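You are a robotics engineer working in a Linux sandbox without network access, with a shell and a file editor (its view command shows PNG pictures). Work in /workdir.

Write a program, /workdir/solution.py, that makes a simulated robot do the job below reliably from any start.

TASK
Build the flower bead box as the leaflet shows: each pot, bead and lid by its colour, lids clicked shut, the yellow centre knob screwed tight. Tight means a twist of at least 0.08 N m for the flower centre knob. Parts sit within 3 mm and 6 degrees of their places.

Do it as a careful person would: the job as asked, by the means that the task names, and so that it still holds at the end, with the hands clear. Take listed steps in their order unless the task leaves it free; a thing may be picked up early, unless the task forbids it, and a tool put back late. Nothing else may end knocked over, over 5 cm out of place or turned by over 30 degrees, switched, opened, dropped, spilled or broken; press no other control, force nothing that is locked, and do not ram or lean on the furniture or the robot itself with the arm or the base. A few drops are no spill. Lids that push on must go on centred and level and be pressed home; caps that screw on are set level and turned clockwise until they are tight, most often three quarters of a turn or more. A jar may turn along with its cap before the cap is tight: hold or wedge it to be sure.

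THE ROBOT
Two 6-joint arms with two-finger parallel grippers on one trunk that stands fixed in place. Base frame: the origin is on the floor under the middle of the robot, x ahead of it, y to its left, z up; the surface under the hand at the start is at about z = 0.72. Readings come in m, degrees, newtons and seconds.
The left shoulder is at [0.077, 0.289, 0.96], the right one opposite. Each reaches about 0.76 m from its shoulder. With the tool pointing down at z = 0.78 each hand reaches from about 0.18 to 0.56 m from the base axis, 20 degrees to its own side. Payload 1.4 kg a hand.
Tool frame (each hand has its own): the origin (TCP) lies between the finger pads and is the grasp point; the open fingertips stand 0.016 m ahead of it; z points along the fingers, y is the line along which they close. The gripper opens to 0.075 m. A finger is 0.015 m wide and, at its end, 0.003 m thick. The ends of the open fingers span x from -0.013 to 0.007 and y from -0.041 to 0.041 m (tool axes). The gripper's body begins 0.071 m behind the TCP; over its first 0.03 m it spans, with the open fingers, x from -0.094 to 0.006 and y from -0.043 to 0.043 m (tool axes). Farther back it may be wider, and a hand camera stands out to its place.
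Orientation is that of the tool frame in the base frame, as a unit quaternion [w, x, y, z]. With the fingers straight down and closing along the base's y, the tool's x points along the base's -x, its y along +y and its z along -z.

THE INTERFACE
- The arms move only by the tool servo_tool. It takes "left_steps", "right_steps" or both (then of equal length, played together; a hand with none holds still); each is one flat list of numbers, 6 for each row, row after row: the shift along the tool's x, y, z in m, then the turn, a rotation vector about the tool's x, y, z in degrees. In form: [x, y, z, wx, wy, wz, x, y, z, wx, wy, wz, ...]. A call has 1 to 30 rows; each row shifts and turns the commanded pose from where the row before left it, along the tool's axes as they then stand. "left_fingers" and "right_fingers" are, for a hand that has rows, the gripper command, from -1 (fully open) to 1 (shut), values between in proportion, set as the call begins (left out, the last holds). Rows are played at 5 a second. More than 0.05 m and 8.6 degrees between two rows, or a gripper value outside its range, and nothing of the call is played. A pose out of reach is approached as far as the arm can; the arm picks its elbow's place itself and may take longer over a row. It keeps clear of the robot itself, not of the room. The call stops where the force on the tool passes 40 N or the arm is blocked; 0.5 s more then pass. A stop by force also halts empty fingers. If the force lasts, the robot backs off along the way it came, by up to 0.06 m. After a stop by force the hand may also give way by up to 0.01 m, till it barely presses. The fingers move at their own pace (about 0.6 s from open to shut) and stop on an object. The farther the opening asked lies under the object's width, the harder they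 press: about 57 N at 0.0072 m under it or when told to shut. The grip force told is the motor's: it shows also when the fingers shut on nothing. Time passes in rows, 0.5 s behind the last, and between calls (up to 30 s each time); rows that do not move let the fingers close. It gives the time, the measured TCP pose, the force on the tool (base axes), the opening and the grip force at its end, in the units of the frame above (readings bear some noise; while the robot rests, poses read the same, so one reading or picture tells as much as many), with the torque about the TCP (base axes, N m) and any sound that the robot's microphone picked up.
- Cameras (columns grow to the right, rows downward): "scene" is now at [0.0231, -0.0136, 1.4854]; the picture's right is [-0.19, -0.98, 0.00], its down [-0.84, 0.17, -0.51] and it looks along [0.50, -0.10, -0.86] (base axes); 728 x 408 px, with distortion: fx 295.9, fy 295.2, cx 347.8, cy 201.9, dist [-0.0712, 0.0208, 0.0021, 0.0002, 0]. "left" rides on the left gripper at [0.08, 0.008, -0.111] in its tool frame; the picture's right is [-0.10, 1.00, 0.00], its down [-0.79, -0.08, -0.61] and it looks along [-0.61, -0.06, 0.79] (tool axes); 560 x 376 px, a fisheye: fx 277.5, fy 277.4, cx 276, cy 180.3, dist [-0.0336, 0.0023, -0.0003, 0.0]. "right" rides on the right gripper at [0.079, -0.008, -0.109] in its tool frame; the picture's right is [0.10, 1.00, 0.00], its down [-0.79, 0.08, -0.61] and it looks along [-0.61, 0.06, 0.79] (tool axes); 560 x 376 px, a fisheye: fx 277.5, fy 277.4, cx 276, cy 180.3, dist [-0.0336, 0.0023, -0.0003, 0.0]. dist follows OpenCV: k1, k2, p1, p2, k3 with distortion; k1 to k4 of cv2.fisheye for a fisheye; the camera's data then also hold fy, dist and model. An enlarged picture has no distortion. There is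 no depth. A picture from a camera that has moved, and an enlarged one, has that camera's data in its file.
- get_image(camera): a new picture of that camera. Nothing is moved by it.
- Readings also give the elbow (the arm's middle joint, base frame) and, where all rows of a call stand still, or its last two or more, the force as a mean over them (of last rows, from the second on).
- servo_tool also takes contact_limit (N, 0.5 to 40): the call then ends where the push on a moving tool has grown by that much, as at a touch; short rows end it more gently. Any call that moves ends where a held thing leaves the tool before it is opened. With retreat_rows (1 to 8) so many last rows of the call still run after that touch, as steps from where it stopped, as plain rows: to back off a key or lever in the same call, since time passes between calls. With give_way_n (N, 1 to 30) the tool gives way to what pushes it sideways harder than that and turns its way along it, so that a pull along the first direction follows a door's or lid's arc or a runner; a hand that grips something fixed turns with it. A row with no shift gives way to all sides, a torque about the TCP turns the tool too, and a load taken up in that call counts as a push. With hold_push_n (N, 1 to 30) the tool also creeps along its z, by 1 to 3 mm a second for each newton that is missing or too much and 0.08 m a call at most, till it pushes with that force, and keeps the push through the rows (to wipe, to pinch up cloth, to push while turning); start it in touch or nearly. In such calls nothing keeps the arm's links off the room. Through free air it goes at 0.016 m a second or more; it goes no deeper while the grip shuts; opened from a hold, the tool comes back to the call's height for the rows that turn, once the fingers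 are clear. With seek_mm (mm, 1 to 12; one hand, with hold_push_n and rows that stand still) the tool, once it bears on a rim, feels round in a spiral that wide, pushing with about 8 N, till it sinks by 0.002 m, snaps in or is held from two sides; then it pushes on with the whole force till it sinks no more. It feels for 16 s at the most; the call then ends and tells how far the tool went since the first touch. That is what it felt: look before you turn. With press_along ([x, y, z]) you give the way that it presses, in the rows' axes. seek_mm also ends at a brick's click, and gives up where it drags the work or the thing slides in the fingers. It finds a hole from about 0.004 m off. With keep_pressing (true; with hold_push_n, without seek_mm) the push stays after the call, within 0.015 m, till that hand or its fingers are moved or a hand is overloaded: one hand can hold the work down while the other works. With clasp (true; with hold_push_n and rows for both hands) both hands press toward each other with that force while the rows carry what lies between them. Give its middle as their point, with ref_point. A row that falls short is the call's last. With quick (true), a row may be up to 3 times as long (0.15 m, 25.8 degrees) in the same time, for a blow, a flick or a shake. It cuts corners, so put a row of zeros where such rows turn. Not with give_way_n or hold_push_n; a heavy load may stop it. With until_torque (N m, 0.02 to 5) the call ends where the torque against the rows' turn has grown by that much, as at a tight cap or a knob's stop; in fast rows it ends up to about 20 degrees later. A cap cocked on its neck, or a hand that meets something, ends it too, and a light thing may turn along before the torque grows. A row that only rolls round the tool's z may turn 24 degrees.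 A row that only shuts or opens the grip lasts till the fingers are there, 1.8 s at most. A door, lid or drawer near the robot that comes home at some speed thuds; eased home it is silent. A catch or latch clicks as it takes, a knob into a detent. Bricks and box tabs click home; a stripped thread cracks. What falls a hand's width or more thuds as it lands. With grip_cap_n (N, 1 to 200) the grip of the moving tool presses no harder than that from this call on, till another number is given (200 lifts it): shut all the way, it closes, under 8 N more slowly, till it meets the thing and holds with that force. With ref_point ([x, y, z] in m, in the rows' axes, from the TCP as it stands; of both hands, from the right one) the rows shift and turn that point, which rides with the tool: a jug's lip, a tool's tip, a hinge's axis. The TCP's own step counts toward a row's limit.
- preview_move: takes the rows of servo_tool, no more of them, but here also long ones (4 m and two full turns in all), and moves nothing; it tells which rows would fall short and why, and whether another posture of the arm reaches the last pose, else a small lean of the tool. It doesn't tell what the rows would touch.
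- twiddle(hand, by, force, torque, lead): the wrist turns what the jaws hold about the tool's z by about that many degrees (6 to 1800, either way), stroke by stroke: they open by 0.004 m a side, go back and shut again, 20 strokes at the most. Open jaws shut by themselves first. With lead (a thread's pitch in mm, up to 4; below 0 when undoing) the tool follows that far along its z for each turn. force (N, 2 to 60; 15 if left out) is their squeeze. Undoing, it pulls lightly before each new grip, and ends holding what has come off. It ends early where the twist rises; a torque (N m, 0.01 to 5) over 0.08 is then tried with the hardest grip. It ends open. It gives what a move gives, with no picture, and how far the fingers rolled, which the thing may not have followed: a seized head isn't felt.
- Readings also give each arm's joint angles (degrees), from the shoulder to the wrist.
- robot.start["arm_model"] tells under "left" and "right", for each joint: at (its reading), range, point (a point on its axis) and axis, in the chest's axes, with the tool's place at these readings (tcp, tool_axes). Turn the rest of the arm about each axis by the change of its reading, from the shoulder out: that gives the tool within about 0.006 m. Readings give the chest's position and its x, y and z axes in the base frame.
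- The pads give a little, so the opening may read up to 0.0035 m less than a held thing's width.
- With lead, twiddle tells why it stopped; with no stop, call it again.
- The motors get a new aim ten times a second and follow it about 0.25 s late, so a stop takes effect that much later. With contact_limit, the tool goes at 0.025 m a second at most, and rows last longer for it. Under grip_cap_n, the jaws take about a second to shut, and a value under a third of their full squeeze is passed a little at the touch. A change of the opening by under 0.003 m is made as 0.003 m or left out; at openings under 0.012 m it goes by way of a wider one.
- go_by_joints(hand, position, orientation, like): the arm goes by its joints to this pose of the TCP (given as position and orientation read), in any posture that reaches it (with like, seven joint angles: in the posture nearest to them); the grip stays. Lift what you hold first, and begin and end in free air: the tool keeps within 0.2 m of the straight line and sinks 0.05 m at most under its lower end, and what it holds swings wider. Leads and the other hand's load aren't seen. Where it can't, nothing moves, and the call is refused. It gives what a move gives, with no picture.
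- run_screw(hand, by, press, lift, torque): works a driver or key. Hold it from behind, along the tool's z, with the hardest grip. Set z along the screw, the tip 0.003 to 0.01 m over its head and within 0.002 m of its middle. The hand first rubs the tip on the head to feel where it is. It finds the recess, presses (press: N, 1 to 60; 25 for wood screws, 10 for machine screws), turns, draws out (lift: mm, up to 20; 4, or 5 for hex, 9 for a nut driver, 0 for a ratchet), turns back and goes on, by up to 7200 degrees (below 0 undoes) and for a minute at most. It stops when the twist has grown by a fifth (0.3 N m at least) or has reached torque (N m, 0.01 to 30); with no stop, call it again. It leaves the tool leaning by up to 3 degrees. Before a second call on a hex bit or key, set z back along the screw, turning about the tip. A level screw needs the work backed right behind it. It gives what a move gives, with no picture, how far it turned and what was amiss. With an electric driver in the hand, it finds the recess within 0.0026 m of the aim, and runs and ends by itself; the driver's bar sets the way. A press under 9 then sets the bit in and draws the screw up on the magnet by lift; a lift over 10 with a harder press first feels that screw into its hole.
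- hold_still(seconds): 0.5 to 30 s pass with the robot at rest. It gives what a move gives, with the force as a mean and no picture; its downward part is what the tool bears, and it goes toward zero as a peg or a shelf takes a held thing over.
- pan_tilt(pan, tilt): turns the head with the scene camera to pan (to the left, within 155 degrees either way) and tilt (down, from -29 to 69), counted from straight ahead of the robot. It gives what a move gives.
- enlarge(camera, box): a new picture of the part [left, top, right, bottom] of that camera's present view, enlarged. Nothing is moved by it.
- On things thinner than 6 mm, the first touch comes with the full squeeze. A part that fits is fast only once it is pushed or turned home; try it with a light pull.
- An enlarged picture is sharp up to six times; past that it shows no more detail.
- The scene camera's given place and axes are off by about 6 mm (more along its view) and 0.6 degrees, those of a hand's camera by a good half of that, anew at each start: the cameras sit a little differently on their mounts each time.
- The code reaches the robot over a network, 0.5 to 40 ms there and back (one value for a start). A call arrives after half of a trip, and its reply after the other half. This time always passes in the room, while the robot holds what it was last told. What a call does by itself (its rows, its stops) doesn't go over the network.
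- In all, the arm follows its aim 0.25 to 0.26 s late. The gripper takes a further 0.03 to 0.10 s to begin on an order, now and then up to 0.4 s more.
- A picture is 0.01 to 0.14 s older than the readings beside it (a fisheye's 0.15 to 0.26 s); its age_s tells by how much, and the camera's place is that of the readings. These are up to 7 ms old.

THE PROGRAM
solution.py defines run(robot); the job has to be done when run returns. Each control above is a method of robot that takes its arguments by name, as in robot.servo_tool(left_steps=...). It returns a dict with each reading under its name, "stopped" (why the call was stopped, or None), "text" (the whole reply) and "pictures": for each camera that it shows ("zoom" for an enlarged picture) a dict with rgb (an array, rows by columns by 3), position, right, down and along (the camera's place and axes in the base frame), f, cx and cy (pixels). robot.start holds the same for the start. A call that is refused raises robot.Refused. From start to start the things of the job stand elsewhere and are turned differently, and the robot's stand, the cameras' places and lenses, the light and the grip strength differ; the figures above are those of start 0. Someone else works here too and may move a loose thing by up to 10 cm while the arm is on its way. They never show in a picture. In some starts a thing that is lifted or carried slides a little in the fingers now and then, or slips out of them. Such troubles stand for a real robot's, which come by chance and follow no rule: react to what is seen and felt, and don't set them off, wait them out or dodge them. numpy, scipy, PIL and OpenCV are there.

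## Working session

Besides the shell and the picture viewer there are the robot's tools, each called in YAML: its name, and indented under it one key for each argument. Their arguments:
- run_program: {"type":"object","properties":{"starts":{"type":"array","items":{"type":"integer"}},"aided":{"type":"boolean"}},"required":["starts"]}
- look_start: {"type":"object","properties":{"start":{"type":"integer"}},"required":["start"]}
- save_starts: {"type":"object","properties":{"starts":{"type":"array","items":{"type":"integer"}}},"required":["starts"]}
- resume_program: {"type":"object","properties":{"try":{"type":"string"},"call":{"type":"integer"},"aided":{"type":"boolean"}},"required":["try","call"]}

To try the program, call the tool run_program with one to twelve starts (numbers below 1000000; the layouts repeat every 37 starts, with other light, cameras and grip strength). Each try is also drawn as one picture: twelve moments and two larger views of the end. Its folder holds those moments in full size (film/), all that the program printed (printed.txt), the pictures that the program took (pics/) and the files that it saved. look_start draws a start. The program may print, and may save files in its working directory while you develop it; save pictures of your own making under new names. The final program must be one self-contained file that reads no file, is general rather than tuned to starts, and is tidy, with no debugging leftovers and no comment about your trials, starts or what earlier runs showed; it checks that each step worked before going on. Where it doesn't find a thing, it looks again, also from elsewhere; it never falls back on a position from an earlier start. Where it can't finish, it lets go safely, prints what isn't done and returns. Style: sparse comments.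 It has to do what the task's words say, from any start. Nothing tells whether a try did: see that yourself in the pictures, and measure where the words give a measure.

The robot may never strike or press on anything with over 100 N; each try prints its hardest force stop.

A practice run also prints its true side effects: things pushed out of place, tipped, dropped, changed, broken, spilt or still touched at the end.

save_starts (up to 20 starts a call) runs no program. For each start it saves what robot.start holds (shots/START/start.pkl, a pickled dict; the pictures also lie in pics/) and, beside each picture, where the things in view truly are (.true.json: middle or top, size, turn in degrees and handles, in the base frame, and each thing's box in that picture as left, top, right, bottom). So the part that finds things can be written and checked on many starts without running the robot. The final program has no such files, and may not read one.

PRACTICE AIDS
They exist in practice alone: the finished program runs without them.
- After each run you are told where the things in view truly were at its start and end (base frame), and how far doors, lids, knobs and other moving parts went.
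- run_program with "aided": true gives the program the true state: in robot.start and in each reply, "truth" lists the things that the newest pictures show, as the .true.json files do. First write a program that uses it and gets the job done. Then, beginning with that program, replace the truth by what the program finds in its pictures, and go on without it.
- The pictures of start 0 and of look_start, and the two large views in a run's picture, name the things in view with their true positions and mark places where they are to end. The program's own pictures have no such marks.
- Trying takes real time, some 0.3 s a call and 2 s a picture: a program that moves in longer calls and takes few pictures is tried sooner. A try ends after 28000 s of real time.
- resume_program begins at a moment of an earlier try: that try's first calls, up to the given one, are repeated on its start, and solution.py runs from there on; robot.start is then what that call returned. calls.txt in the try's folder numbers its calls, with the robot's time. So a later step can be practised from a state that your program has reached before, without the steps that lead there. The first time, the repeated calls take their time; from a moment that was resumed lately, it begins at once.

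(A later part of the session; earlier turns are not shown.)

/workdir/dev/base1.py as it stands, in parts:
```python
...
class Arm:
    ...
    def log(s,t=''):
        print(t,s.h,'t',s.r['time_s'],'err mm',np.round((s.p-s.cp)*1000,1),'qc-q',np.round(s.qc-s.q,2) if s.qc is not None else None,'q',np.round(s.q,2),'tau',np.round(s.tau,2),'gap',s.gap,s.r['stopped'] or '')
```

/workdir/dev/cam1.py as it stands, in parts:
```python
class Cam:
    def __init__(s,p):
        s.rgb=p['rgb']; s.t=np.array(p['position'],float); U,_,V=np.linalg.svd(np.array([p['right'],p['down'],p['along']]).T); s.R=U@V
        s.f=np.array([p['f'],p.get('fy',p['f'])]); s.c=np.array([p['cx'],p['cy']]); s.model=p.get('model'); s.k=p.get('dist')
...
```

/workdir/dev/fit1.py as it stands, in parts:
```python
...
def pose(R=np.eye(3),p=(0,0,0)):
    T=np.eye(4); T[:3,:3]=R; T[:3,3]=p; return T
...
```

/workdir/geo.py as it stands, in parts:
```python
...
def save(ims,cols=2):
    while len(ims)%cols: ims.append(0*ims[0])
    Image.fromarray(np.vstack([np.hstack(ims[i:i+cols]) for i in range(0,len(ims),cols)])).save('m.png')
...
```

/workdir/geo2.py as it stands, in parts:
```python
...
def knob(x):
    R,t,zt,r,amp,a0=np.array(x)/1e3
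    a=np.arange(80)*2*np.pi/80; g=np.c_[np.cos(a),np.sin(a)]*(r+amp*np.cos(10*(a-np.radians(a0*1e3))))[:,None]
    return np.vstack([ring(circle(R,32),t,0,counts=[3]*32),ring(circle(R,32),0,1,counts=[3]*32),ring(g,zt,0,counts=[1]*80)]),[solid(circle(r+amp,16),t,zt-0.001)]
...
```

View /workdir/m.png

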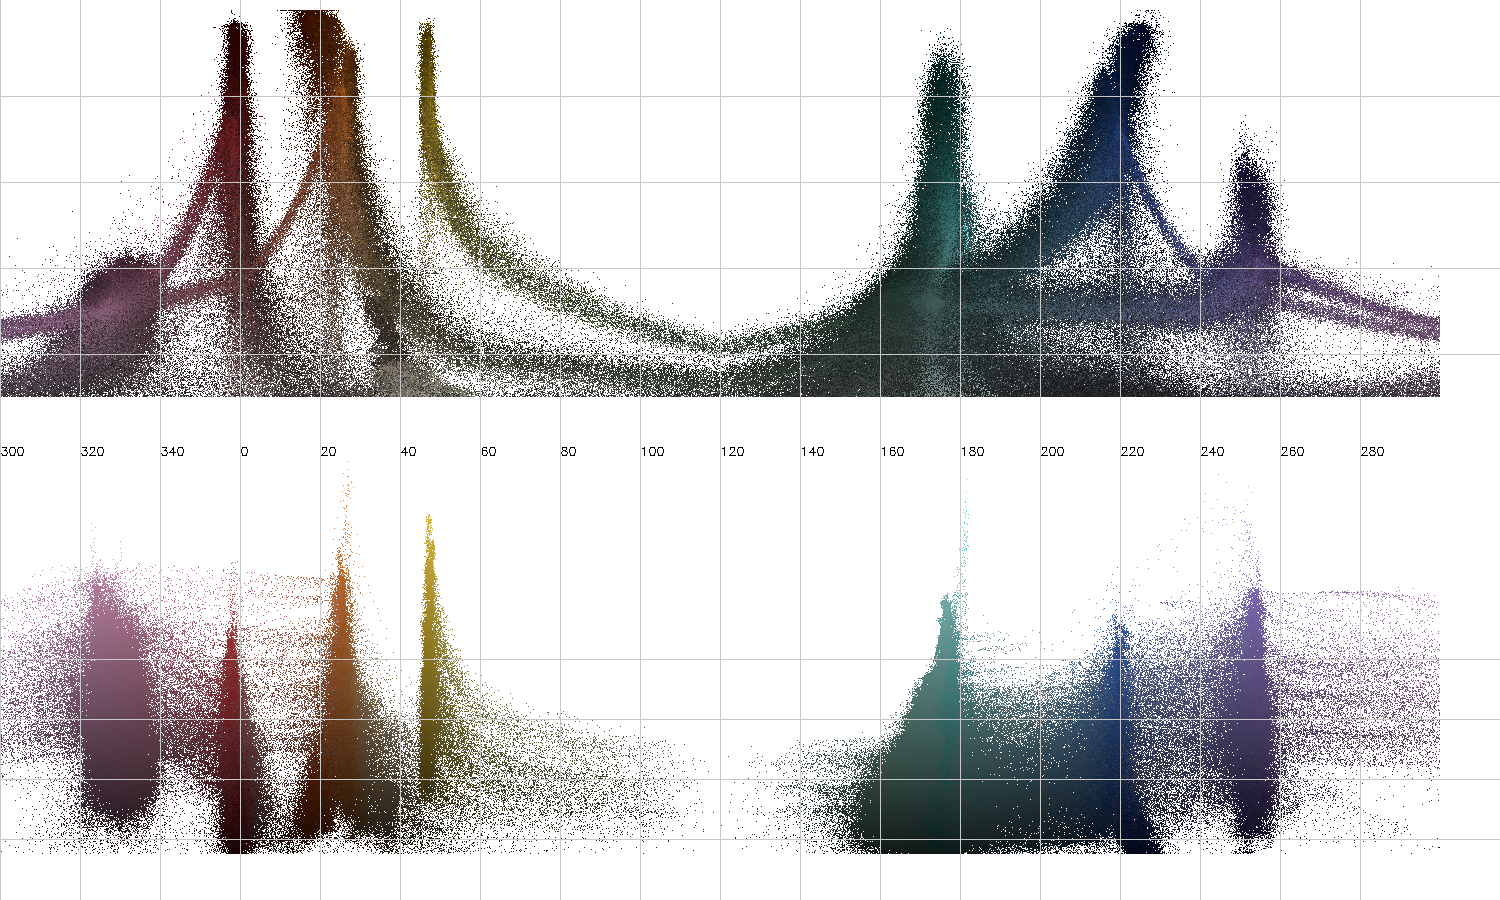

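```bash
cd /workdir; cat > t3.py <<'E'
for f in ['base1','cam1','fit1']: exec(open(f'dev/{f}.py').read())
rows=[]
def white(rgb):
    px=cv2.GaussianBlur(rgb,(0,0),1).reshape(-1,3).astype(np.float32); mx,mn=px.max(1),px.min(1); grey=px[((mx-mn)<0.22*mx)&(mx<250)]; grey=grey[grey.mean(1)>0.7*np.percentile(grey.mean(1),90)]; return np.median(grey,0)
for s in (6,9,15,16):
    d=pickle.load(open(f'runs/012_start{s}/out.pkl','rb')); rgb=d[1]['rgb']; w=white(rgb)
    hsv=cv2.cvtColor((cv2.GaussianBlur(rgb.astype(np.float32),(0,0),1)/w),cv2.COLOR_RGB2HSV)
    mat=(hsv[...,0]>150)&(hsv[...,0]<180)&(hsv[...,1]>0.2); m=np.median(hsv[mat],0); print(s,w,m,np.percentile(hsv[mat][:,1],[5,95]),np.percentile(hsv[mat][:,0],[5,95]))
    a=cv2.applyColorMap(np.clip((hsv[...,0]-150)*7,0,255).astype(np.uint8),cv2.COLORMAP_JET)[...,::-1]; b=cv2.applyColorMap(np.clip((hsv[...,1]-0.2)*400,0,255).astype(np.uint8),cv2.COLORMAP_JET)[...,::-1]
    rows.append(np.hstack([x[80:320] for x in (rgb,a,b)]))
Image.fromarray(np.vstack(rows)).resize((1640,720)).save('m.png')
E
python3 t3.py
```

```text
6 [148. 145. 132.] [171.4748   0.3098   0.4545] [0.2716 0.368 ] [164.2779 176.6473]
9 [118. 128. 130.] [171.6134   0.3271   0.3779] [0.2952 0.3687] [165.4882 176.5343]
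15 [129. 133. 134.] [170.9395   0.327    0.4471] [0.2873 0.3558] [163.7503 176.0391]
16 [133. 133. 125.] [171.5194   0.3163   0.4669] [0.2838 0.3395] [164.4155 176.6357]
```

View /workdir/m.png

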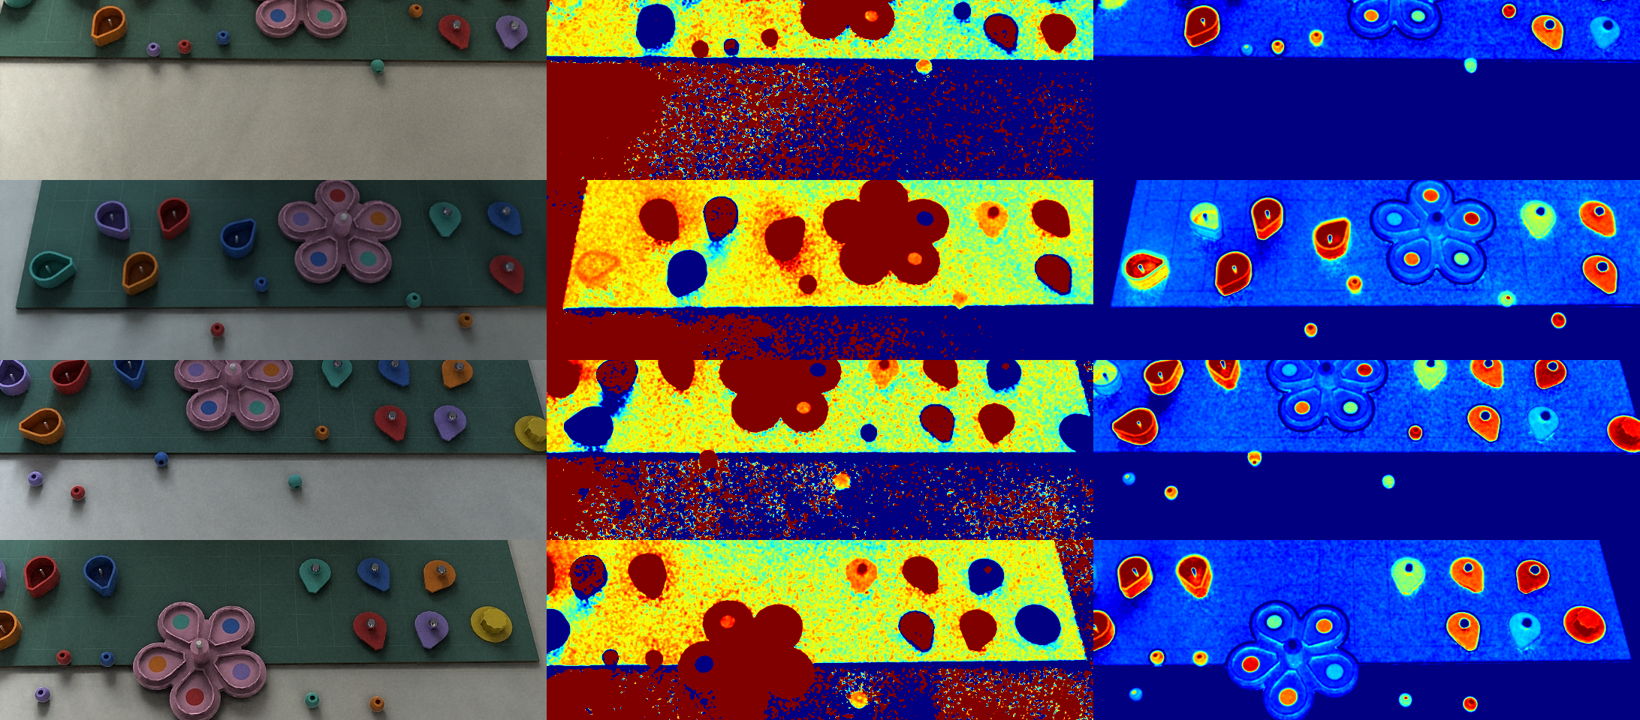

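```bash
cd /workdir; mkdir -p src; cat > src/10_geom.py <<'E'
"""Builds the flower bead box: foot, five pots, five beads, five lids and the centre knob.

Lengths are in metres and angles in degrees. Poses are 4x4 matrices. The scene camera gives the
layout; the hand cameras calibrate the arms and guide every grasp and insertion.
"""
import itertools
import re

import cv2
import numpy as np
from scipy.optimize import least_squares
from scipy.spatial import ConvexHull
from scipy.spatial.transform import Rotation

MM = 0.001
TABLE = 0.72
MAT = TABLE + 6 * MM
COLOURS = ("red", "purple", "blue", "teal", "orange")  # anticlockwise round the foot
UP = np.array([0.0, 0.0, 1.0])


class Trouble(Exception):
    """A step did not go as planned."""


# ---------------------------------------------------------------- geometry

def unit(v):
    return v / (np.linalg.norm(v, axis=-1, keepdims=True) + 1e-12)


def wrap(angle):
    return (angle + 180) % 360 - 180


def shift(x=0.0, y=0.0, z=0.0):
    xyz = np.stack(np.broadcast_arrays(x, y, z), -1)
    T = np.tile(np.eye(4), xyz.shape[:-1] + (1, 1))
    T[..., :3, 3] = xyz
    return T


def turn(axis, angle):
    a = np.radians(angle)
    i, j = {"x": (1, 2), "y": (2, 0), "z": (0, 1)}[axis]
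    T = np.tile(np.eye(4), np.shape(a) + (1, 1))
    T[..., i, i] = T[..., j, j] = np.cos(a)
    T[..., j, i] = np.sin(a)
    T[..., i, j] = -np.sin(a)
    return T


def spin(vector):
    T = np.eye(4)
    T[:3, :3] = cv2.Rodrigues(np.radians(np.asarray(vector, float)))[0]
    return T


def rotvec(T):
    return Rotation.from_matrix(T[..., :3, :3]).as_rotvec(degrees=True)


def inv(T):
    return np.linalg.inv(T)


def apply(T, points):
    return np.asarray(points) @ np.swapaxes(T[..., :3, :3], -1, -2) + (
        T[..., :3, 3] if T.ndim == 2 else T[..., None, :3, 3])


def origin(T):
    return T[..., :3, 3]


def placed(T, position):
    T = T.copy()
    T[..., :3, 3] = position
    return T


def yaw_of(T):
    return np.degrees(np.arctan2(T[..., 1, 0], T[..., 0, 0]))


def tilt_of(T):
    return np.degrees(np.arccos(np.clip(T[..., 2, 2], -1, 1)))


def level(T):
    return shift(*origin(T)) @ turn("z", yaw_of(T))


def raised(T, height):
    return shift(z=height) @ T


def apart(a, b):
    return np.linalg.norm(np.asarray(a)[..., :2] - np.asarray(b)[..., :2], axis=-1)


def circle(radius, n=32):
    a = np.arange(n) * 2 * np.pi / n
    return np.c_[np.cos(a), np.sin(a)] * np.reshape(radius, (-1, 1))


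def normals(outline):
    d = unit(np.roll(outline, -1, 0) - outline)
    return np.c_[d[:, 1], -d[:, 0]]


def grow(outline, by):
    n = normals(outline)
    m = np.roll(n, 1, 0)
    return outline + by * (n + m) / (1 + (n * m).sum(1))[:, None]


def lift(outline, *heights):
    return np.vstack([np.c_[outline, np.full(len(outline), z)] for z in heights])


def planes(points):
    return np.unique(ConvexHull(points).equations.round(7), axis=0)
E
cat > src/30_picture.py <<'E'
# ---------------------------------------------------------------- pictures

HUES = {  # hue from, hue to, least saturation
    "red": (347, 368, 0.5), "orange": (11, 35, 0.55), "yellow": (41, 58, 0.55), "teal": (166, 190, 0.45),
    "blue": (210, 234, 0.5), "purple": (241, 268, 0.28), "pink": (308, 343, 0.17), "mat": (150, 190, 0.2),
}


class Picture:
    def __init__(self, data, white=None):
        self.rgb = np.ascontiguousarray(data["rgb"])
        u, _, v = np.linalg.svd(np.array([data["right"], data["down"], data["along"]]).T)
        self.pose = shift(*data["position"])
        self.pose[:3, :3] = u @ v
        self.f = np.array([data["f"], data.get("fy", data["f"])])
        self.centre = np.array([data["cx"], data["cy"]])
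        self.size = np.array(self.rgb.shape[1::-1])
        self.model, self.k = data.get("model"), data.get("dist")
        self.smooth = cv2.GaussianBlur(self.rgb.astype(np.float32), (0, 0), 0.9)
        self.white = self.grey() if white is None else white
        self.blockers = []
        self.slopes = {}

    def grey(self):
        px = self.smooth.reshape(-1, 3)
        top = px.max(1)
        px = px[(top - px.min(1) < 0.22 * top) & (top < 250)]
        return np.median(px[px.mean(1) > 0.7 * np.percentile(px.mean(1), 90)], 0)

    @property
    def eye(self):
        return origin(self.pose)

    def pixel(self, X):
        k = self.k
        if self.model == "fisheye":
            r = np.hypot(X[..., 0], X[..., 1]) + 1e-12
            a = np.arctan2(r, X[..., 2])
            u = X[..., :2] * (a * np.polyval([k[3], k[2], k[1], k[0], 1], a * a) / r)[..., None]
        else:
            u = X[..., :2] / np.maximum(X[..., 2:], 1e-3)
            if self.model == "radial":
                x, y = u[..., 0], u[..., 1]
                r2 = x * x + y * y
                g = np.polyval([k[4], k[1], k[0], 1], r2)
                u = np.stack([x * g + 2 * k[2] * x * y + k[3] * (r2 + 2 * x * x),
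                              y * g + k[2] * (r2 + 2 * y * y) + 2 * k[3] * x * y], -1)
        return u * self.f + self.centre

    def project(self, points):
        return self.pixel((np.asarray(points, float) - self.eye) @ self.pose[:3, :3])

    def ground(self, uv, z):
        """Where the ray through a pixel meets the height z."""
        X = np.r_[(np.asarray(uv) - self.centre) / self.f, 1.0]
        for _ in range(40):
            X[:2] += (uv - self.pixel(X)) / self.f
        d = self.pose[:3, :3] @ X
        return self.eye + d * (z - self.eye[2]) / min(d[2], -1e-3)

    def scale(self, point):
        """Metres per pixel at a point."""
        return np.linalg.norm(point - self.eye) / self.f[0]

    def inside(self, uv, margin=4):
        return ((uv >= margin) & (uv < self.size - margin)).all(-1)

    def mask(self, colour):
        if not hasattr(self, "hsv"):
            self.hsv = cv2.cvtColor((self.smooth / self.white).astype(np.float32), cv2.COLOR_RGB2HSV)
        low, high, saturation = HUES[colour]
        h, s, v = np.moveaxis(self.hsv, -1, 0)
        found = ((h - low) % 360 < high - low) & (s > saturation) & (v > 0.08)
        return cv2.morphologyEx(found.astype(np.uint8), cv2.MORPH_OPEN, np.ones((3, 3), np.uint8))

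    def blobs(self, colour, z):
        """(place, area, cut by the picture's edge) for each patch of a colour, holes filled."""
        found = []
        for contour in cv2.findContours(self.mask(colour), cv2.RETR_EXTERNAL, cv2.CHAIN_APPROX_NONE)[0]:
            m = cv2.moments(contour)
            if m["m00"] > 12:
                p = self.ground(np.array([m["m10"], m["m01"]]) / m["m00"], z)
                area = (m["m00"] + len(contour) / 2) * self.scale(p) ** 2
                found.append((p, area, not self.inside(contour[:, 0], 2).all()))
        return found

    def sample(self, image, uv):
        flat = uv.reshape(len(uv), -1, 2).astype(np.float32)
        values = cv2.remap(image, flat[..., 0], flat[..., 1], cv2.INTER_LINEAR, borderMode=cv2.BORDER_REPLICATE)
        return values.reshape(*uv.shape[:-1], -1)

    def share(self, colour, points):
        """The share of these points that shows the colour."""
        uv = self.project(points)
        uv = uv[self.inside(uv) & ~self.hidden(points)]
        return self.sample(self.mask(colour), uv).mean() if len(uv) else 0.0

    def hidden(self, points, more=()):
        out = np.zeros(len(points), bool)
        for solid in [*self.blockers, *more]:
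            a = points @ solid[:, :3].T + solid[:, 3] + 0.2 * MM
            b = solid[:, :3] @ self.eye + solid[:, 3] + 0.2 * MM
            t = a / np.where(np.abs(a - b) < 1e-12, 1e-12, a - b)
            enter = np.where(a > 0, np.where(b > 0, 2, t), 0).max(1)
            out |= enter < np.where((a <= 0) & (b > 0), t, 1).min(1)
        return out

    def edges(self, shape, T):
        """The shape's edge samples that this picture can show."""
        eye = apply(inv(T), self.eye)
        E = shape.edges(eye)
        facing = (unit(eye - E[:, :3]) * E[:, 6:9]).sum(1)
        E = E[facing > -1e-9]
        P = apply(T, E[:, :3])
        return E[self.inside(self.project(P)) & ~self.hidden(P, shape.solids_at(T))]

    def trace(self, E, T):
        P = apply(T, E[:, :3])
        uv = self.project(P)
        return uv, unit(self.project(P + 1e-4 * E[:, 3:6] @ T[:3, :3].T) - uv)

    def match(self, shape, poses, reach, cell=0.6 * MM):
        """Slides each pose across the picture; gives (score, pose), the best first."""
        step = max(1, int(round(cell / self.scale(origin(poses[0])))))
        if step not in self.slopes:
            small = cv2.resize(self.smooth, None, fx=1 / step, fy=1 / step, interpolation=cv2.INTER_AREA)
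            small = cv2.GaussianBlur(small, (0, 0), 0.6) if step > 1 else small
            gx, gy = cv2.Sobel(small, -1, 1, 0) / 8, cv2.Sobel(small, -1, 0, 1) / 8
            g = np.stack([np.linalg.norm(gx * np.cos(a) + gy * np.sin(a), axis=2)
                          for a in np.arange(12) * np.pi / 12])
            g /= g + 5
            self.slopes[step] = g - 0.8 * g.mean(0)
        k = max(1, int(reach / self.scale(origin(poses[0])) / step))
        windows = np.lib.stride_tricks.sliding_window_view(
            np.pad(self.slopes[step], ((0, 0), (k, k + 1), (k, k + 1))), (2 * k + 1, 2 * k + 1), (1, 2))
        found = []
        for T in poses:
            E = self.edges(shape, T)
            if len(E) < 12:
                continue
            uv, along = self.trace(E, T)
            way = np.round(np.arctan2(-along[:, 0], along[:, 1]) / np.pi * 12).astype(int) % 12
            i, j = np.round((uv + 0.5) / step - 0.5).astype(int).T
            score = windows[way, j, i].mean(0)
            v, u = np.unravel_index(score.argmax(), score.shape)
            depth = (origin(T) - self.eye) @ self.pose[:3, 2]
            move = self.pose[:3, :2] @ (np.array([u - k, v - k]) * step / self.f) * depth
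            found.append((score.max(), shift(*move) @ T))
        return sorted(found, key=lambda item: -item[0])

    def fit(self, shape, T, reach=1.5 * MM, slack=(0.02, 0.02, 0.02, 10, 10, 10), about=None):
        """Pulls the shape's edges onto the picture's; gives the pose and the share of edges found."""
        about = T if about is None else about
        stiff = 1 / np.r_[slack[:3], np.radians(slack[3:])] ** 2
        first = max(reach / self.scale(origin(T)), 2)
        for sigma in np.geomspace(first, 1, int(np.log(first) / 0.45) + 2):
            E = self.edges(shape, T)
            if len(E) < 12:
                return T, 0.0
            uv, along = self.trace(E, T)
            across = np.c_[along[:, 1], -along[:, 0]]
            s = np.arange(-int(2.5 * sigma + 3), int(2.5 * sigma + 3) + 1)
            grid = (uv[:, None, None] + s[:, None, None] * across[:, None, None]
                    + np.linspace(-2.5, 2.5, 5)[:, None] * along[:, None, None])
            profile = self.sample(self.smooth, grid).mean(2)
            g = np.linalg.norm(profile[:, 2:] - profile[:, :-2], axis=2) / 2
            a, b, c = g[:, :-2], g[:, 1:-1], g[:, 2:]
            strength = np.where((b >= a) & (b > c), b * b / (b * b + 6), 0)
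            peaks = s[2:-2] + np.clip(0.5 * (a - c) / np.minimum(a - 2 * b + c, -1e-6), -1, 1)
            peaks += (uv * across).sum(1)[:, None]
            for _ in range(3):
                P = apply(T, E[:, :3])
                now = self.project(P)
                miss = peaks - (now * across).sum(1)[:, None]
                best = np.arange(len(E)), (strength * np.exp(-0.5 * (miss / sigma) ** 2)).argmax(1)
                miss = miss[best]
                weight = strength[best] / (1 + (1.5 * miss / sigma) ** 2) ** 2 / (2 * sigma) ** 2
                G = np.stack([((self.project(P + 1e-5 * d) - now) * across).sum(1) * 1e5 for d in np.eye(3)], 1)
                J = np.c_[G, np.cross(P - origin(T), G)]
                back = np.r_[origin(about) - origin(T), np.radians(rotvec(about @ inv(T)))]
                d = np.linalg.solve((J.T * weight) @ J + np.diag(stiff), J.T @ (weight * miss) + stiff * back)
                T = placed(spin(np.degrees(d[3:])) @ T, origin(T) + d[:3])
        self.last = (E, now + miss[:, None] * across, across, weight)  #D
        return T, np.mean((np.abs(miss) < 1.5) & (strength[best] > 0.2))
E
cat > src/20_shapes.py <<'E'
# ---------------------------------------------------------------- shapes

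def line(points, step, closed=False, outward=None):
    """Edge samples: place, direction, and the normal of a face that must be in view (or zero)."""
    rows = []
    ends = np.roll(points, -1, 0) if closed else points[1:]
    for i, (a, b) in enumerate(zip(points, ends)):
        n = max(1, int(round(np.linalg.norm(b - a) / step)))
        face = np.zeros(3) if outward is None else outward[i]
        rows += [np.r_[a + (b - a) * (k + 0.5) / n, unit(b - a), face] for k in range(n)]
    return np.array(rows)


def ring(outline, z, side=0, step=2 * MM):
    """A level edge; side 1 where its wall faces the eye, -1 where it faces away, 0 all round."""
    return line(lift(outline, z), step, True, side * lift(normals(outline), 0))


def moved(E, T):
    return np.c_[apply(T, E[:, :3]), E[:, 3:6] @ T[:3, :3].T, E[:, 6:9] @ T[:3, :3].T]


class Shape:
    def __init__(self, edges, bodies=(), hides=None):
        self.fixed = np.vstack(edges)
        self.bodies = [planes(b) for b in bodies]
        self.corners = np.vstack(bodies) if bodies else None
        self.solids = self.bodies if hides is None else [planes(b) for b in hides]

    def edges(self, eye):
        return self.fixed

    def solids_at(self, T):
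        return [s @ inv(T) for s in self.solids]

    def distance(self, T, points):
        local = apply(inv(T), points.reshape(-1, 3))
        near = np.min([(local @ b[:, :3].T + b[:, 3]).max(1) for b in self.bodies], 0)
        return near.reshape(points.shape[:-1])


class Bead(Shape):
    """A barrel: its outline moves with the eye. The origin is its middle."""

    def __init__(self, waist=9.35 * MM, flat=6 * MM, half=8 * MM, mouth=3.3 * MM):
        faces = [line(lift(circle(r, 24), z), 1, True, np.tile(UP * np.sign(z), (24, 1)))
                 for r in (flat, mouth) for z in (half, -half)]
        body = np.vstack([lift(circle(flat, 12), half, -half), lift(circle(waist, 12), half / 3, -half / 3)])
        super().__init__(faces, [body], [])
        self.half = half
        self.radii = np.array([waist, waist, half / np.sqrt(1 - (flat / waist) ** 2)])

    def edges(self, eye):
        e = eye / self.radii
        u = unit(np.cross(e, [0.3, 0.9, 0.1]))
        basis = np.array([u, np.cross(unit(e), u)]) * np.sqrt(1 - 1 / (e @ e))
        rim = (circle(1, 48) @ basis + e / (e @ e)) * self.radii
        E = np.c_[rim, unit(np.roll(rim, -1, 0) - np.roll(rim, 1, 0)), np.zeros((48, 3))]
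        return np.vstack([self.fixed, E[np.abs(rim[:, 2]) < 0.95 * self.half]])


ARC = np.radians(np.arange(-6, 7) * 21)
PETAL = np.vstack([np.c_[np.cos(ARC), np.sin(ARC)] * 23, [[-35, 5], [-35, -5]]]) * MM
SEATS = {c: turn("z", 72 * i) @ shift(59 * MM, 0, 11 * MM) for i, c in enumerate(COLOURS)}


def make_pot(height=24 * MM, wall=3.08 * MM):
    edges = [ring(PETAL, height), ring(grow(PETAL, -wall), height), ring(PETAL, 1 * MM, 1)]
    return Shape(edges, [lift(PETAL, 0, height)])


def make_lid(top=7.5 * MM, under=6.4 * MM, gem=23 * MM, table=4.46 * MM):
    edges = [ring(PETAL, top, -1), ring(PETAL, under, 1), ring(circle(table, 8), gem, step=1 * MM)]
    stone = np.vstack([lift(circle(7.5 * MM, 8), top, 19 * MM), lift(circle(table, 8), gem)])
    return Shape(edges, [lift(PETAL, 0, top), stone])


def make_knob(flange=27 * MM, thick=2.9 * MM, top=18.7 * MM, grip=14.7 * MM, wave=0.72 * MM):
    lobes = circle(grip + wave * np.cos(np.arange(80) * np.pi / 4), 80)
    edges = [ring(circle(flange), thick), ring(circle(flange), 0, 1), ring(lobes, top)]
    return Shape(edges, [lift(circle(flange, 16), 0, thick), lift(circle(grip + wave, 16), thick, top)],
                 [lift(circle(grip, 16), thick, top)])


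def make_foot():
    lobe = np.vstack([ring(circle(33.1 * MM), 9 * MM, step=3 * MM), ring(circle(33.1 * MM), 2 * MM, 1, 3 * MM)])
    seat = np.vstack([ring(circle(11.9 * MM, 24), 11 * MM), lobe[lobe[:, 0] > -3 * MM],
                      ring(grow(PETAL, 3.4 * MM), 16.9 * MM, step=4 * MM),
                      ring(grow(PETAL, 1.85 * MM), 17.35 * MM, step=4 * MM)])
    spots = [T @ shift(z=-11 * MM) for T in SEATS.values()]
    edges = [moved(seat, T) for T in spots] + [ring(circle(12 * MM), 39.6 * MM), ring(circle(3 * MM, 16), 49.7 * MM)]
    post = [lift(circle(12 * MM, 16), 0, 39.6 * MM), lift(circle(4 * MM, 8), 39.6 * MM, 49.7 * MM)]
    return Shape(edges, post + [apply(T, lift(circle(33 * MM, 12), 0, 17 * MM)) for T in spots], post)


SHAPES = {"pot": make_pot(), "lid": make_lid(), "bead": Bead(), "knob": make_knob(), "foot": make_foot()}
E
cat > lib.py <<'E'
import glob,pickle,sys,time,os
from PIL import Image
import numpy as np
np.set_printoptions(precision=4,suppress=True,linewidth=200)
for _f in sorted(glob.glob('/workdir/src/*.py')): exec(compile(open(_f).read(),_f,'exec'))
def draw(C,shape,T,s=2,im=None,col=(255,255,0)):
    if im is None: im=cv2.resize(C.rgb,None,fx=s,fy=s,interpolation=cv2.INTER_CUBIC)
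    for u in C.project(apply(T,C.edges(shape,T)[:,:3])): cv2.circle(im,(int((u[0]+0.5)*s*4-2),int((u[1]+0.5)*s*4-2)),4,col,-1,cv2.LINE_AA,2)
    return im
def save(ims,cols=None,out='/workdir/m.png',w=None):
    if w: ims=[cv2.resize(i,(w,int(w*i.shape[0]/i.shape[1])),interpolation=cv2.INTER_AREA) for i in ims]
    cols=cols or len(ims); h=max(i.shape[0] for i in ims); w=max(i.shape[1] for i in ims)
    W=np.zeros((h*((len(ims)+cols-1)//cols),w*cols,3),np.uint8)
    for k,i in enumerate(ims): W[k//cols*h:k//cols*h+i.shape[0],k%cols*w:k%cols*w+i.shape[1]]=i
    Image.fromarray(W).save(out)
def shapefit(make,x0,free,pics,Ts,slack=(0.02,0.02,0.02,10,10,10),rounds=6,reach=1.5e-3):
    """alternates pose fits and a joint linearised step on shape parameters (edge counts may vary)"""
    x=np.array(x0,float); Ts=list(Ts); T0=list(Ts)
    for it in range(rounds):
        sh=make(x); H=np.eye(len(free))*0.3; g=np.zeros(len(free)); qs=[]; rs=[]
        for i,C in enumerate(pics):
            Ts[i],q=C.fit(sh,Ts[i],reach if it<rounds-2 else reach/4,slack,T0[i]); qs.append(q)
            E,uv,n,w=C.last; T=Ts[i]; P=apply(T,E[:,:3]); now=C.project(P); r=((uv-now)*n).sum(1); rs.append(np.sqrt((w*r*r).sum()/w.sum()))
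            G=np.stack([((C.project(P+1e-5*d)-now)*n).sum(1)*1e5 for d in np.eye(3)],1); J=np.c_[G,np.cross(P-origin(T),G)]
            eye=apply(inv(T),C.eye); A=sh.edges(eye); idx=[np.argmin(np.abs(A-e).sum(1)) for e in E]; S=[]
            for k in free:
                y=x.copy(); y[k]+=1e-4; B=make(y).edges(eye); S.append((((B-A)[idx,:3]@T[:3,:3].T)*G).sum(1)/1e-4 if len(A)==len(B) else 0*r)
            S=np.array(S).T; JJ=(J.T*w)@J+np.diag(1/np.r_[slack[:3],np.radians(slack[3:])]**2); JS=(J.T*w)@S
            H+=(S.T*w)@S-JS.T@np.linalg.solve(JJ,JS); g+=S.T@(w*r)-JS.T@np.linalg.solve(JJ,J.T@(w*r))*0
        x[free]+=np.linalg.solve(H,g)
    print('x',x.round(2),'sd',np.sqrt(np.diag(np.linalg.inv(H))).round(2),'q',np.round(qs,2),'rms',np.round(rs,2))
    return x,Ts
E
cat > t4.py <<'E'
from lib import *
def fingers(gap,x):
    x=np.array(x)*MM; E=[]
    for s in (1,-1):
        y=gap/2
        inner=np.array([[x[0],s*y,x[1]],[x[2],s*y,x[3]]]); slope=np.array([[x[4],s*(y+x[8]),12*MM],[x[5],s*(y+x[9]),-6*MM]])
        outer=np.array([[7*MM,s*(y+x[6]),11*MM],[7*MM,s*(y+x[7]),-8*MM]]); apex=np.array([[5*MM,s*(y+0.6*MM),x[10]],[5*MM,s*(y+2*MM),x[10]]])
        E+=[line(inner,1*MM),line(slope,1.5*MM),line(outer,1.5*MM),line(apex,0.3*MM)]
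    return Shape(E)
X0=[3,16,-4,16,-8,-23,3,7,0,0,15.3]
if __name__=='__main__':
  ims=[]
  for s,h,k in ((6,'left','f'),(9,'right','g'),(15,'right','f')):
    d=pickle.load(open(f'runs/012_start{s}/out.pkl','rb'))[f'{h}_{k}']; C=Picture(d); p,R,q,gap=d['tcp']; T=shift(*p); T[:3,:3]=R
    sh=fingers(gap,X0); T=C.match(sh,[placed(T,C.eye+(p-C.eye)*c) for c in np.arange(0.9,1.11,0.02)],0.015)[0][1]
    im=draw(C,sh,T,4); 
    for sg in (1,-1):
        u=(C.project(apply(T,[0,sg*gap/2,0.008]))*4).astype(int); ims.append(np.pad(im,((300,300),(300,300),(0,0)))[u[1]+50:u[1]+550,u[0]+50:u[0]+550]) 
  save(ims,3)
E
python3 t4.py
```

```text
(no output)
```

View /workdir/m.png

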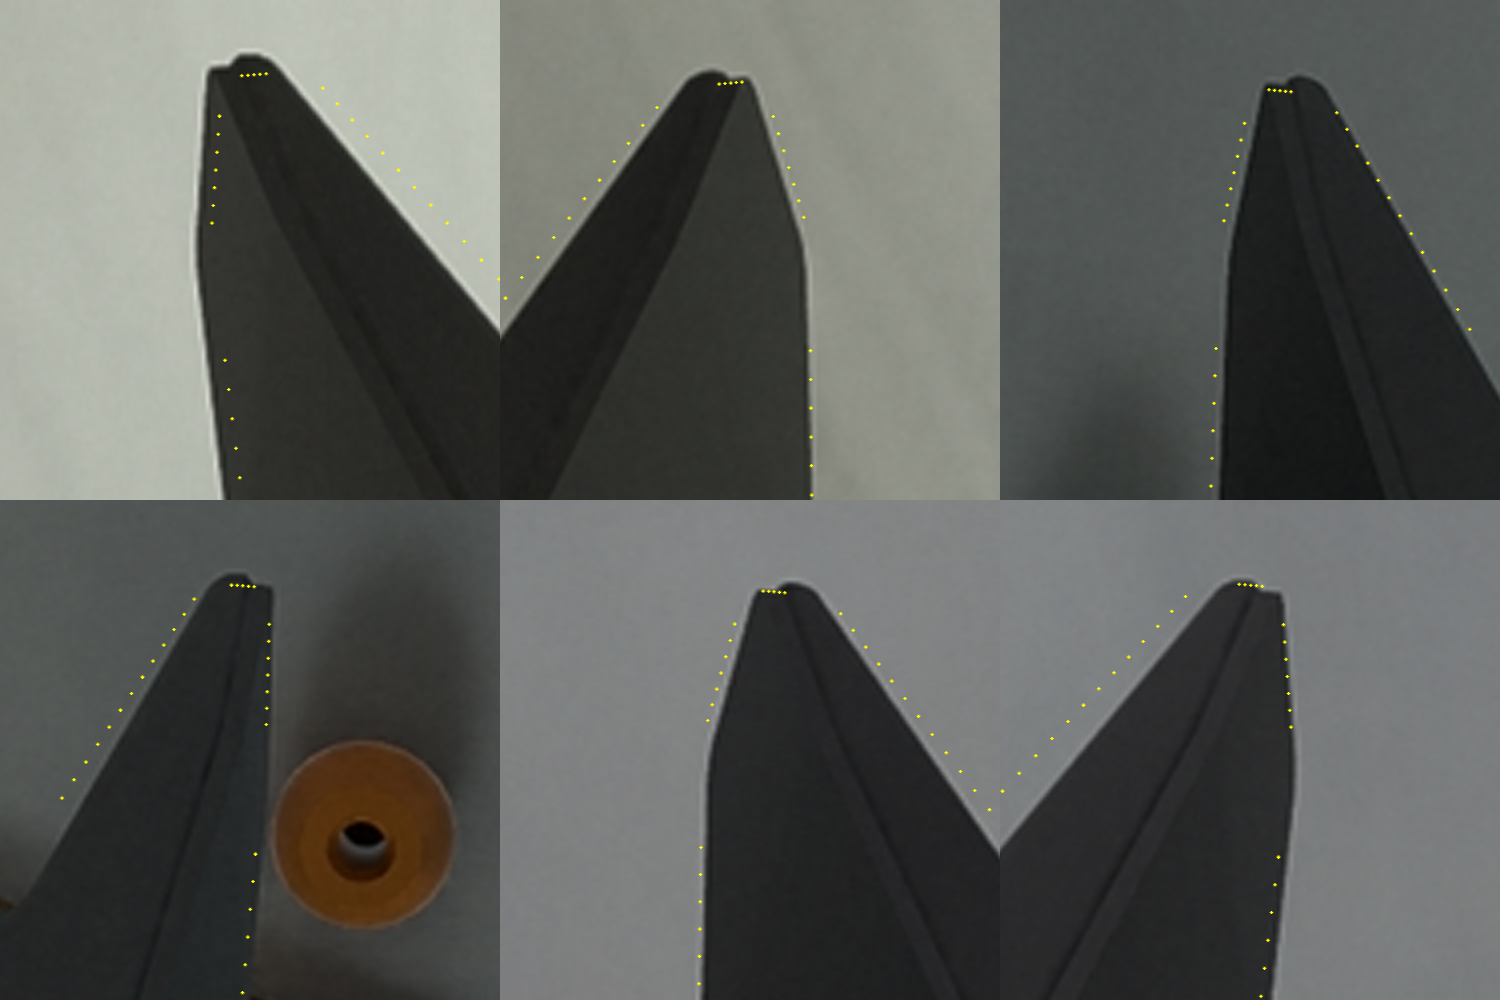

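```bash
cd /workdir; cat > t4.py <<'E'
from lib import *
def fingers(gap,x):
    x=np.array(x)*MM; E=[]
    for s in (1,-1):
        y=gap/2
        for a,b,n in (((4*MM,x[0],16*MM),(-4*MM,x[1],16*MM),8),((-8*MM,x[2],12*MM),(-20*MM,x[3],-3*MM),10),((7*MM,x[4],12*MM),(7*MM,x[5],-4*MM),12),((5*MM,1.5*MM,x[6]),(5*MM,2.5*MM,x[6]),4)):
            P=np.array([a,b])+[0,y,0]; P[:,1]*=s; E.append(line(P,np.linalg.norm(P[1]-P[0])/n))
    return Shape(E)
x=np.array([0,0,0,0,3,5.6,15.9]); data=[]
for s in (0,2,6,7,9,12,15,16):
    D=pickle.load(open(f'runs/012_start{s}/out.pkl','rb'))
    for h in ('left','right'):
        for k in 'fg':
            d=D[f'{h}_{k}']; C=Picture(d); p,R,q,gap=d['tcp']; T=shift(*p); T[:3,:3]=R; sh=fingers(gap,x)
            T1=C.match(sh,[placed(T,C.eye+(p-C.eye)*c) for c in np.arange(0.9,1.11,0.015)],0.015,0.3*MM)[0][1]
            T1,q=C.fit(sh,T1,1*MM,(0.02,)*3+(0.3,)*3); data.append([C,gap,T,T1,q])
for rnd in range(4):
    for d in data:
        d[3],d[4]=d[0].fit(fingers(d[1],x),d[3],0.6*MM,(0.02,)*3+(0.3,)*3,placed(d[2],origin(d[3])))
        E,uv,n,w=d[0].last; A=fingers(d[1],x).fixed; d[5:]=[[np.argmin(np.abs(A-e).sum(1)) for e in E],uv,n,w]
    def f(v):
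        out=[]
        S={g:fingers(g,v[:7]).fixed for g in set(d[1] for d in data)}
        for i,(C,gap,T,T1,q,idx,uv,n,w) in enumerate(data):
            m=v[7+6*(i//2):13+6*(i//2)]; P=apply(T@shift(*m[:3]*MM)@spin(m[3:]),S[gap][idx,:3]); out.append(((C.project(P)-uv)*n).sum(1)*np.sqrt(w)*4)
        M=v[7:].reshape(-1,6)
        return np.r_[np.concatenate(out),M[:,3:].ravel()/0.3,M[:,:3].ravel()/4]
    v0=np.r_[x,np.ravel([np.r_[origin(inv(d[2])@d[3])/MM,0,0,0] for d in data[::2]])]
    r=least_squares(f,v0,loss='soft_l1',max_nfev=4); x=r.x[:7]; print(x.round(2),np.std(r.fun))
M=np.array([origin(inv(d[2])@d[3])/MM for d in data]); print(np.c_[M[::2],M[1::2]-M[::2],[d[4] for d in data[::2]],[d[4] for d in data[1::2]]].round(2)); print(M.mean(0),M.std(0))
E
python3 t4.py
```

```text
[ 0.01  0.01  0.05 -0.    3.54  6.33 17.12] 0.489812359156515
[ 0.    0.02  0.03 -0.03  3.51  6.33 17.51] 0.7059269797331885
[ 0.01  0.03  0.03 -0.04  3.52  6.35 17.56] 0.5424758142174021
[ 0.01  0.03  0.03 -0.04  3.52  6.35 17.63] 0.5414737703704978
[[-0.83 -3.47 -2.59 -0.03  0.05  0.52  0.9   0.88]
 [-8.11  0.43  6.47 -0.12 -0.02  0.4   0.88  0.88]
 [ 4.42 -0.12 -4.91 -0.25 -0.07  0.35  0.88  0.88]
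 [ 1.82 -2.35 -2.51 -0.42  0.06  0.57  0.88  0.88]
 [ 1.35 -0.23 -3.98 -0.18  0.01  0.02  0.88  0.88]
 [ 3.11 -3.49 -1.24 -0.05 -0.07  0.07  0.9   0.88]
 [-1.26  1.85 -1.28  0.26 -0.11 -0.6   0.88  0.88]
 [ 2.74  0.71  0.21  0.24  0.06 -0.43  0.88  0.88]
 [-0.1   0.48  1.65  0.38  0.11  0.09  0.88  0.88]
 [-0.55  1.3   2.47 -0.14 -0.21 -0.23  0.88  0.88]
 [-4.98  0.68  1.98  0.28  0.08 -0.48  0.9   0.88]
 [-4.33  0.88  1.57  0.32 -0.06 -0.45  0.88  0.88]
 [ 3.41 -2.24 -5.62  0.06  0.11 -0.36  0.82  0.88]
 [-1.09 -1.2   3.32 -0.08 -0.01  0.2   0.88  0.88]
 [ 5.72  0.79 -8.17 -0.01 -0.31  0.08  0.85  0.88]
 [ 0.59  1.15 -4.11 -0.12  0.01 -0.01  0.87  0.88]]
[ 0.1245 -0.3126 -1.053 ] [3.5035 1.6397 3.7187]
```

```bash
cd /workdir; cat >> t4.py <<'E'
ims=[]
for d in (data[8],data[19],data[26]):
    C,gap,T0,T=d[:4]; im=draw(C,fingers(gap,x),T,4)
    for sg in (1,-1):
        u=(C.project(apply(T,[0,sg*gap/2,0.010]))*4).astype(int); ims.append(np.pad(im,((300,300),(300,300),(0,0)))[u[1]+120:u[1]+480,u[0]+120:u[0]+480]) 
save(ims,3)
E
python3 t4.py >/dev/null
```

```text
(no output)
```

View /workdir/m.png

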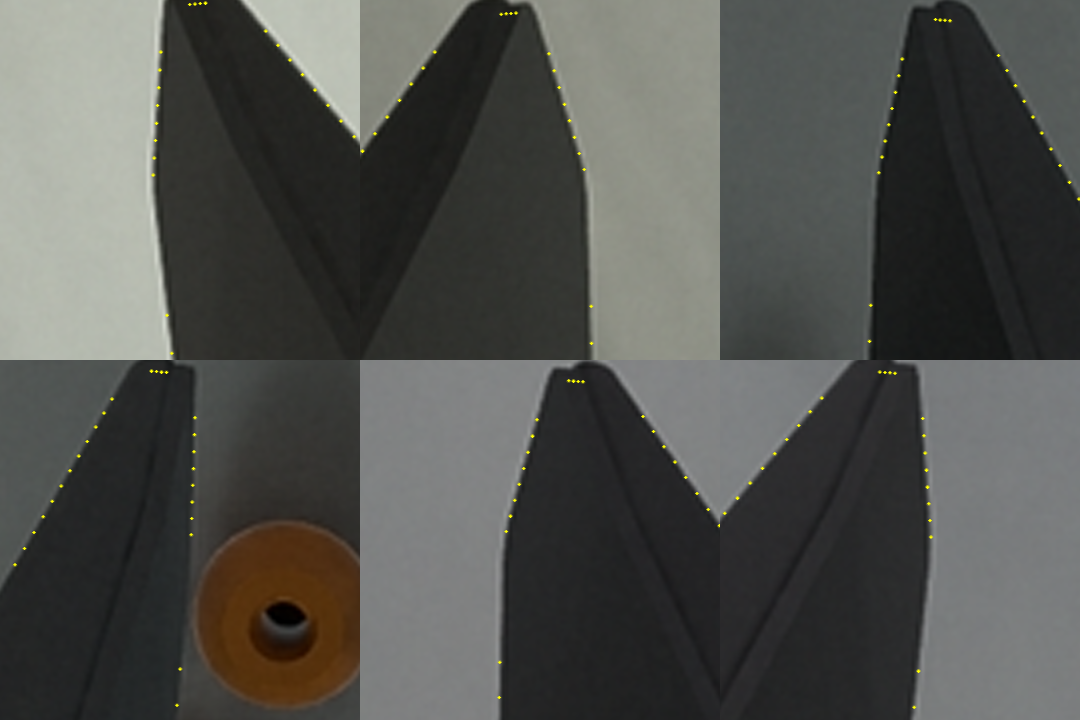

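```bash
cd /workdir; sed -i 's/((5\*MM,1.5\*MM,x\[6\]),(5\*MM,2.5\*MM,x\[6\]),4)/((7*MM,1.7*MM,x[6]),(7*MM,2.7*MM,x[6]),4)/; s/x=np.array(\[0,0,0,0,3,5.6,15.9\])/x=np.array([0,0,0,0,3.5,6.3,16.3])/' t4.py; python3 t4.py | tail -19
cat > t5.py <<'E'
from lib import *
D=pickle.load(open('runs/007_start3/out.pkl','rb'))
print([k for k in D if 'full' not in k])
pics=[Picture(D[f'bead{i}'],np.ones(3)*128) for i in range(3)]; Ts=[]
for C in pics:
    p=max(C.blobs('purple',0.728),key=lambda b:b[1])[0]
    Ts.append(C.match(SHAPES['bead'],[shift(*(C.eye+(p-C.eye)*c)) for c in np.arange(0.9,1.1,0.02)],0.005,0.3*MM)[0][1])
x,Ts=shapefit(lambda x:Bead(*(x*MM)),[9.35,6,8,3.3],[1,3],pics,Ts,reach=0.6*MM)
print([(origin(T),tilt_of(T)) for T in Ts])
ims=[draw(C,Bead(*(x*MM)),T,2)[260:860,260:860] for C,T in zip(pics,Ts)]
save(ims,3,w=500)
E
python3 t5.py
```

```text
[ 0.01  0.03  0.04 -0.03  3.54  6.38 16.12] 0.6045712369187555
[ 0.01  0.03  0.04 -0.04  3.54  6.38 16.12] 0.6045414026940911
[[-0.86 -3.46 -2.65 -0.02  0.04  0.5   1.    1.  ]
 [-8.15  0.42  6.43 -0.12 -0.01  0.35  1.    1.  ]
 [ 4.4  -0.13 -4.9  -0.27 -0.07  0.41  1.    1.  ]
 [ 1.81 -2.34 -2.46 -0.45  0.06  0.65  1.    1.  ]
 [ 1.33 -0.24 -4.   -0.19  0.02  0.02  1.    1.  ]
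 [ 3.09 -3.48 -1.22 -0.07 -0.07  0.09  1.    1.  ]
 [-1.28  1.84 -1.27  0.24 -0.11 -0.58  1.    1.  ]
 [ 2.72  0.7   0.2   0.23  0.07 -0.37  1.    1.  ]
 [-0.12  0.48  1.62  0.37  0.11  0.08  1.    1.  ]
 [-0.58  1.29  2.42 -0.14 -0.2  -0.26  1.    1.  ]
 [-5.01  0.68  1.98  0.26  0.08 -0.45  1.    1.  ]
 [-4.36  0.88  1.56  0.31 -0.06 -0.39  1.    1.  ]
 [ 3.43 -2.16 -5.97  0.02  0.04 -0.09  0.94  1.  ]
 [-1.12 -1.21  3.32 -0.09 -0.    0.23  1.    1.  ]
 [ 5.56  0.75 -8.22  0.11 -0.27  0.11  1.    1.  ]
 [ 0.57  1.16 -4.13 -0.13  0.    0.    0.99  1.  ]]
[ 0.0912 -0.3128 -1.0708] [3.5008 1.6338 3.7287]
['pot0', 'pot1', 'pot2', 'pot3', 'pot4', 'bead0', 'bead1', 'bead2', 'lid0', 'lid1', 'lid2', 'lid3', 'knob0', 'knob1', 'foot0', 'footc0', 'footd0', 'foot1', 'footc1', 'footd1', 'foot2', 'foot3']
x [9.35 5.99 8.   3.44] sd [0.03 0.02] q [0.95 0.99 0.87] rms [0.28 0.2  0.26]
[(array([0.376 , 0.1786, 0.7293]), np.float64(5.137290997771301)), (array([0.3732, 0.1806, 0.7246]), np.float64(3.699940706549362)), (array([0.3737, 0.1757, 0.7394]), np.float64(5.6161222469427745))]
```

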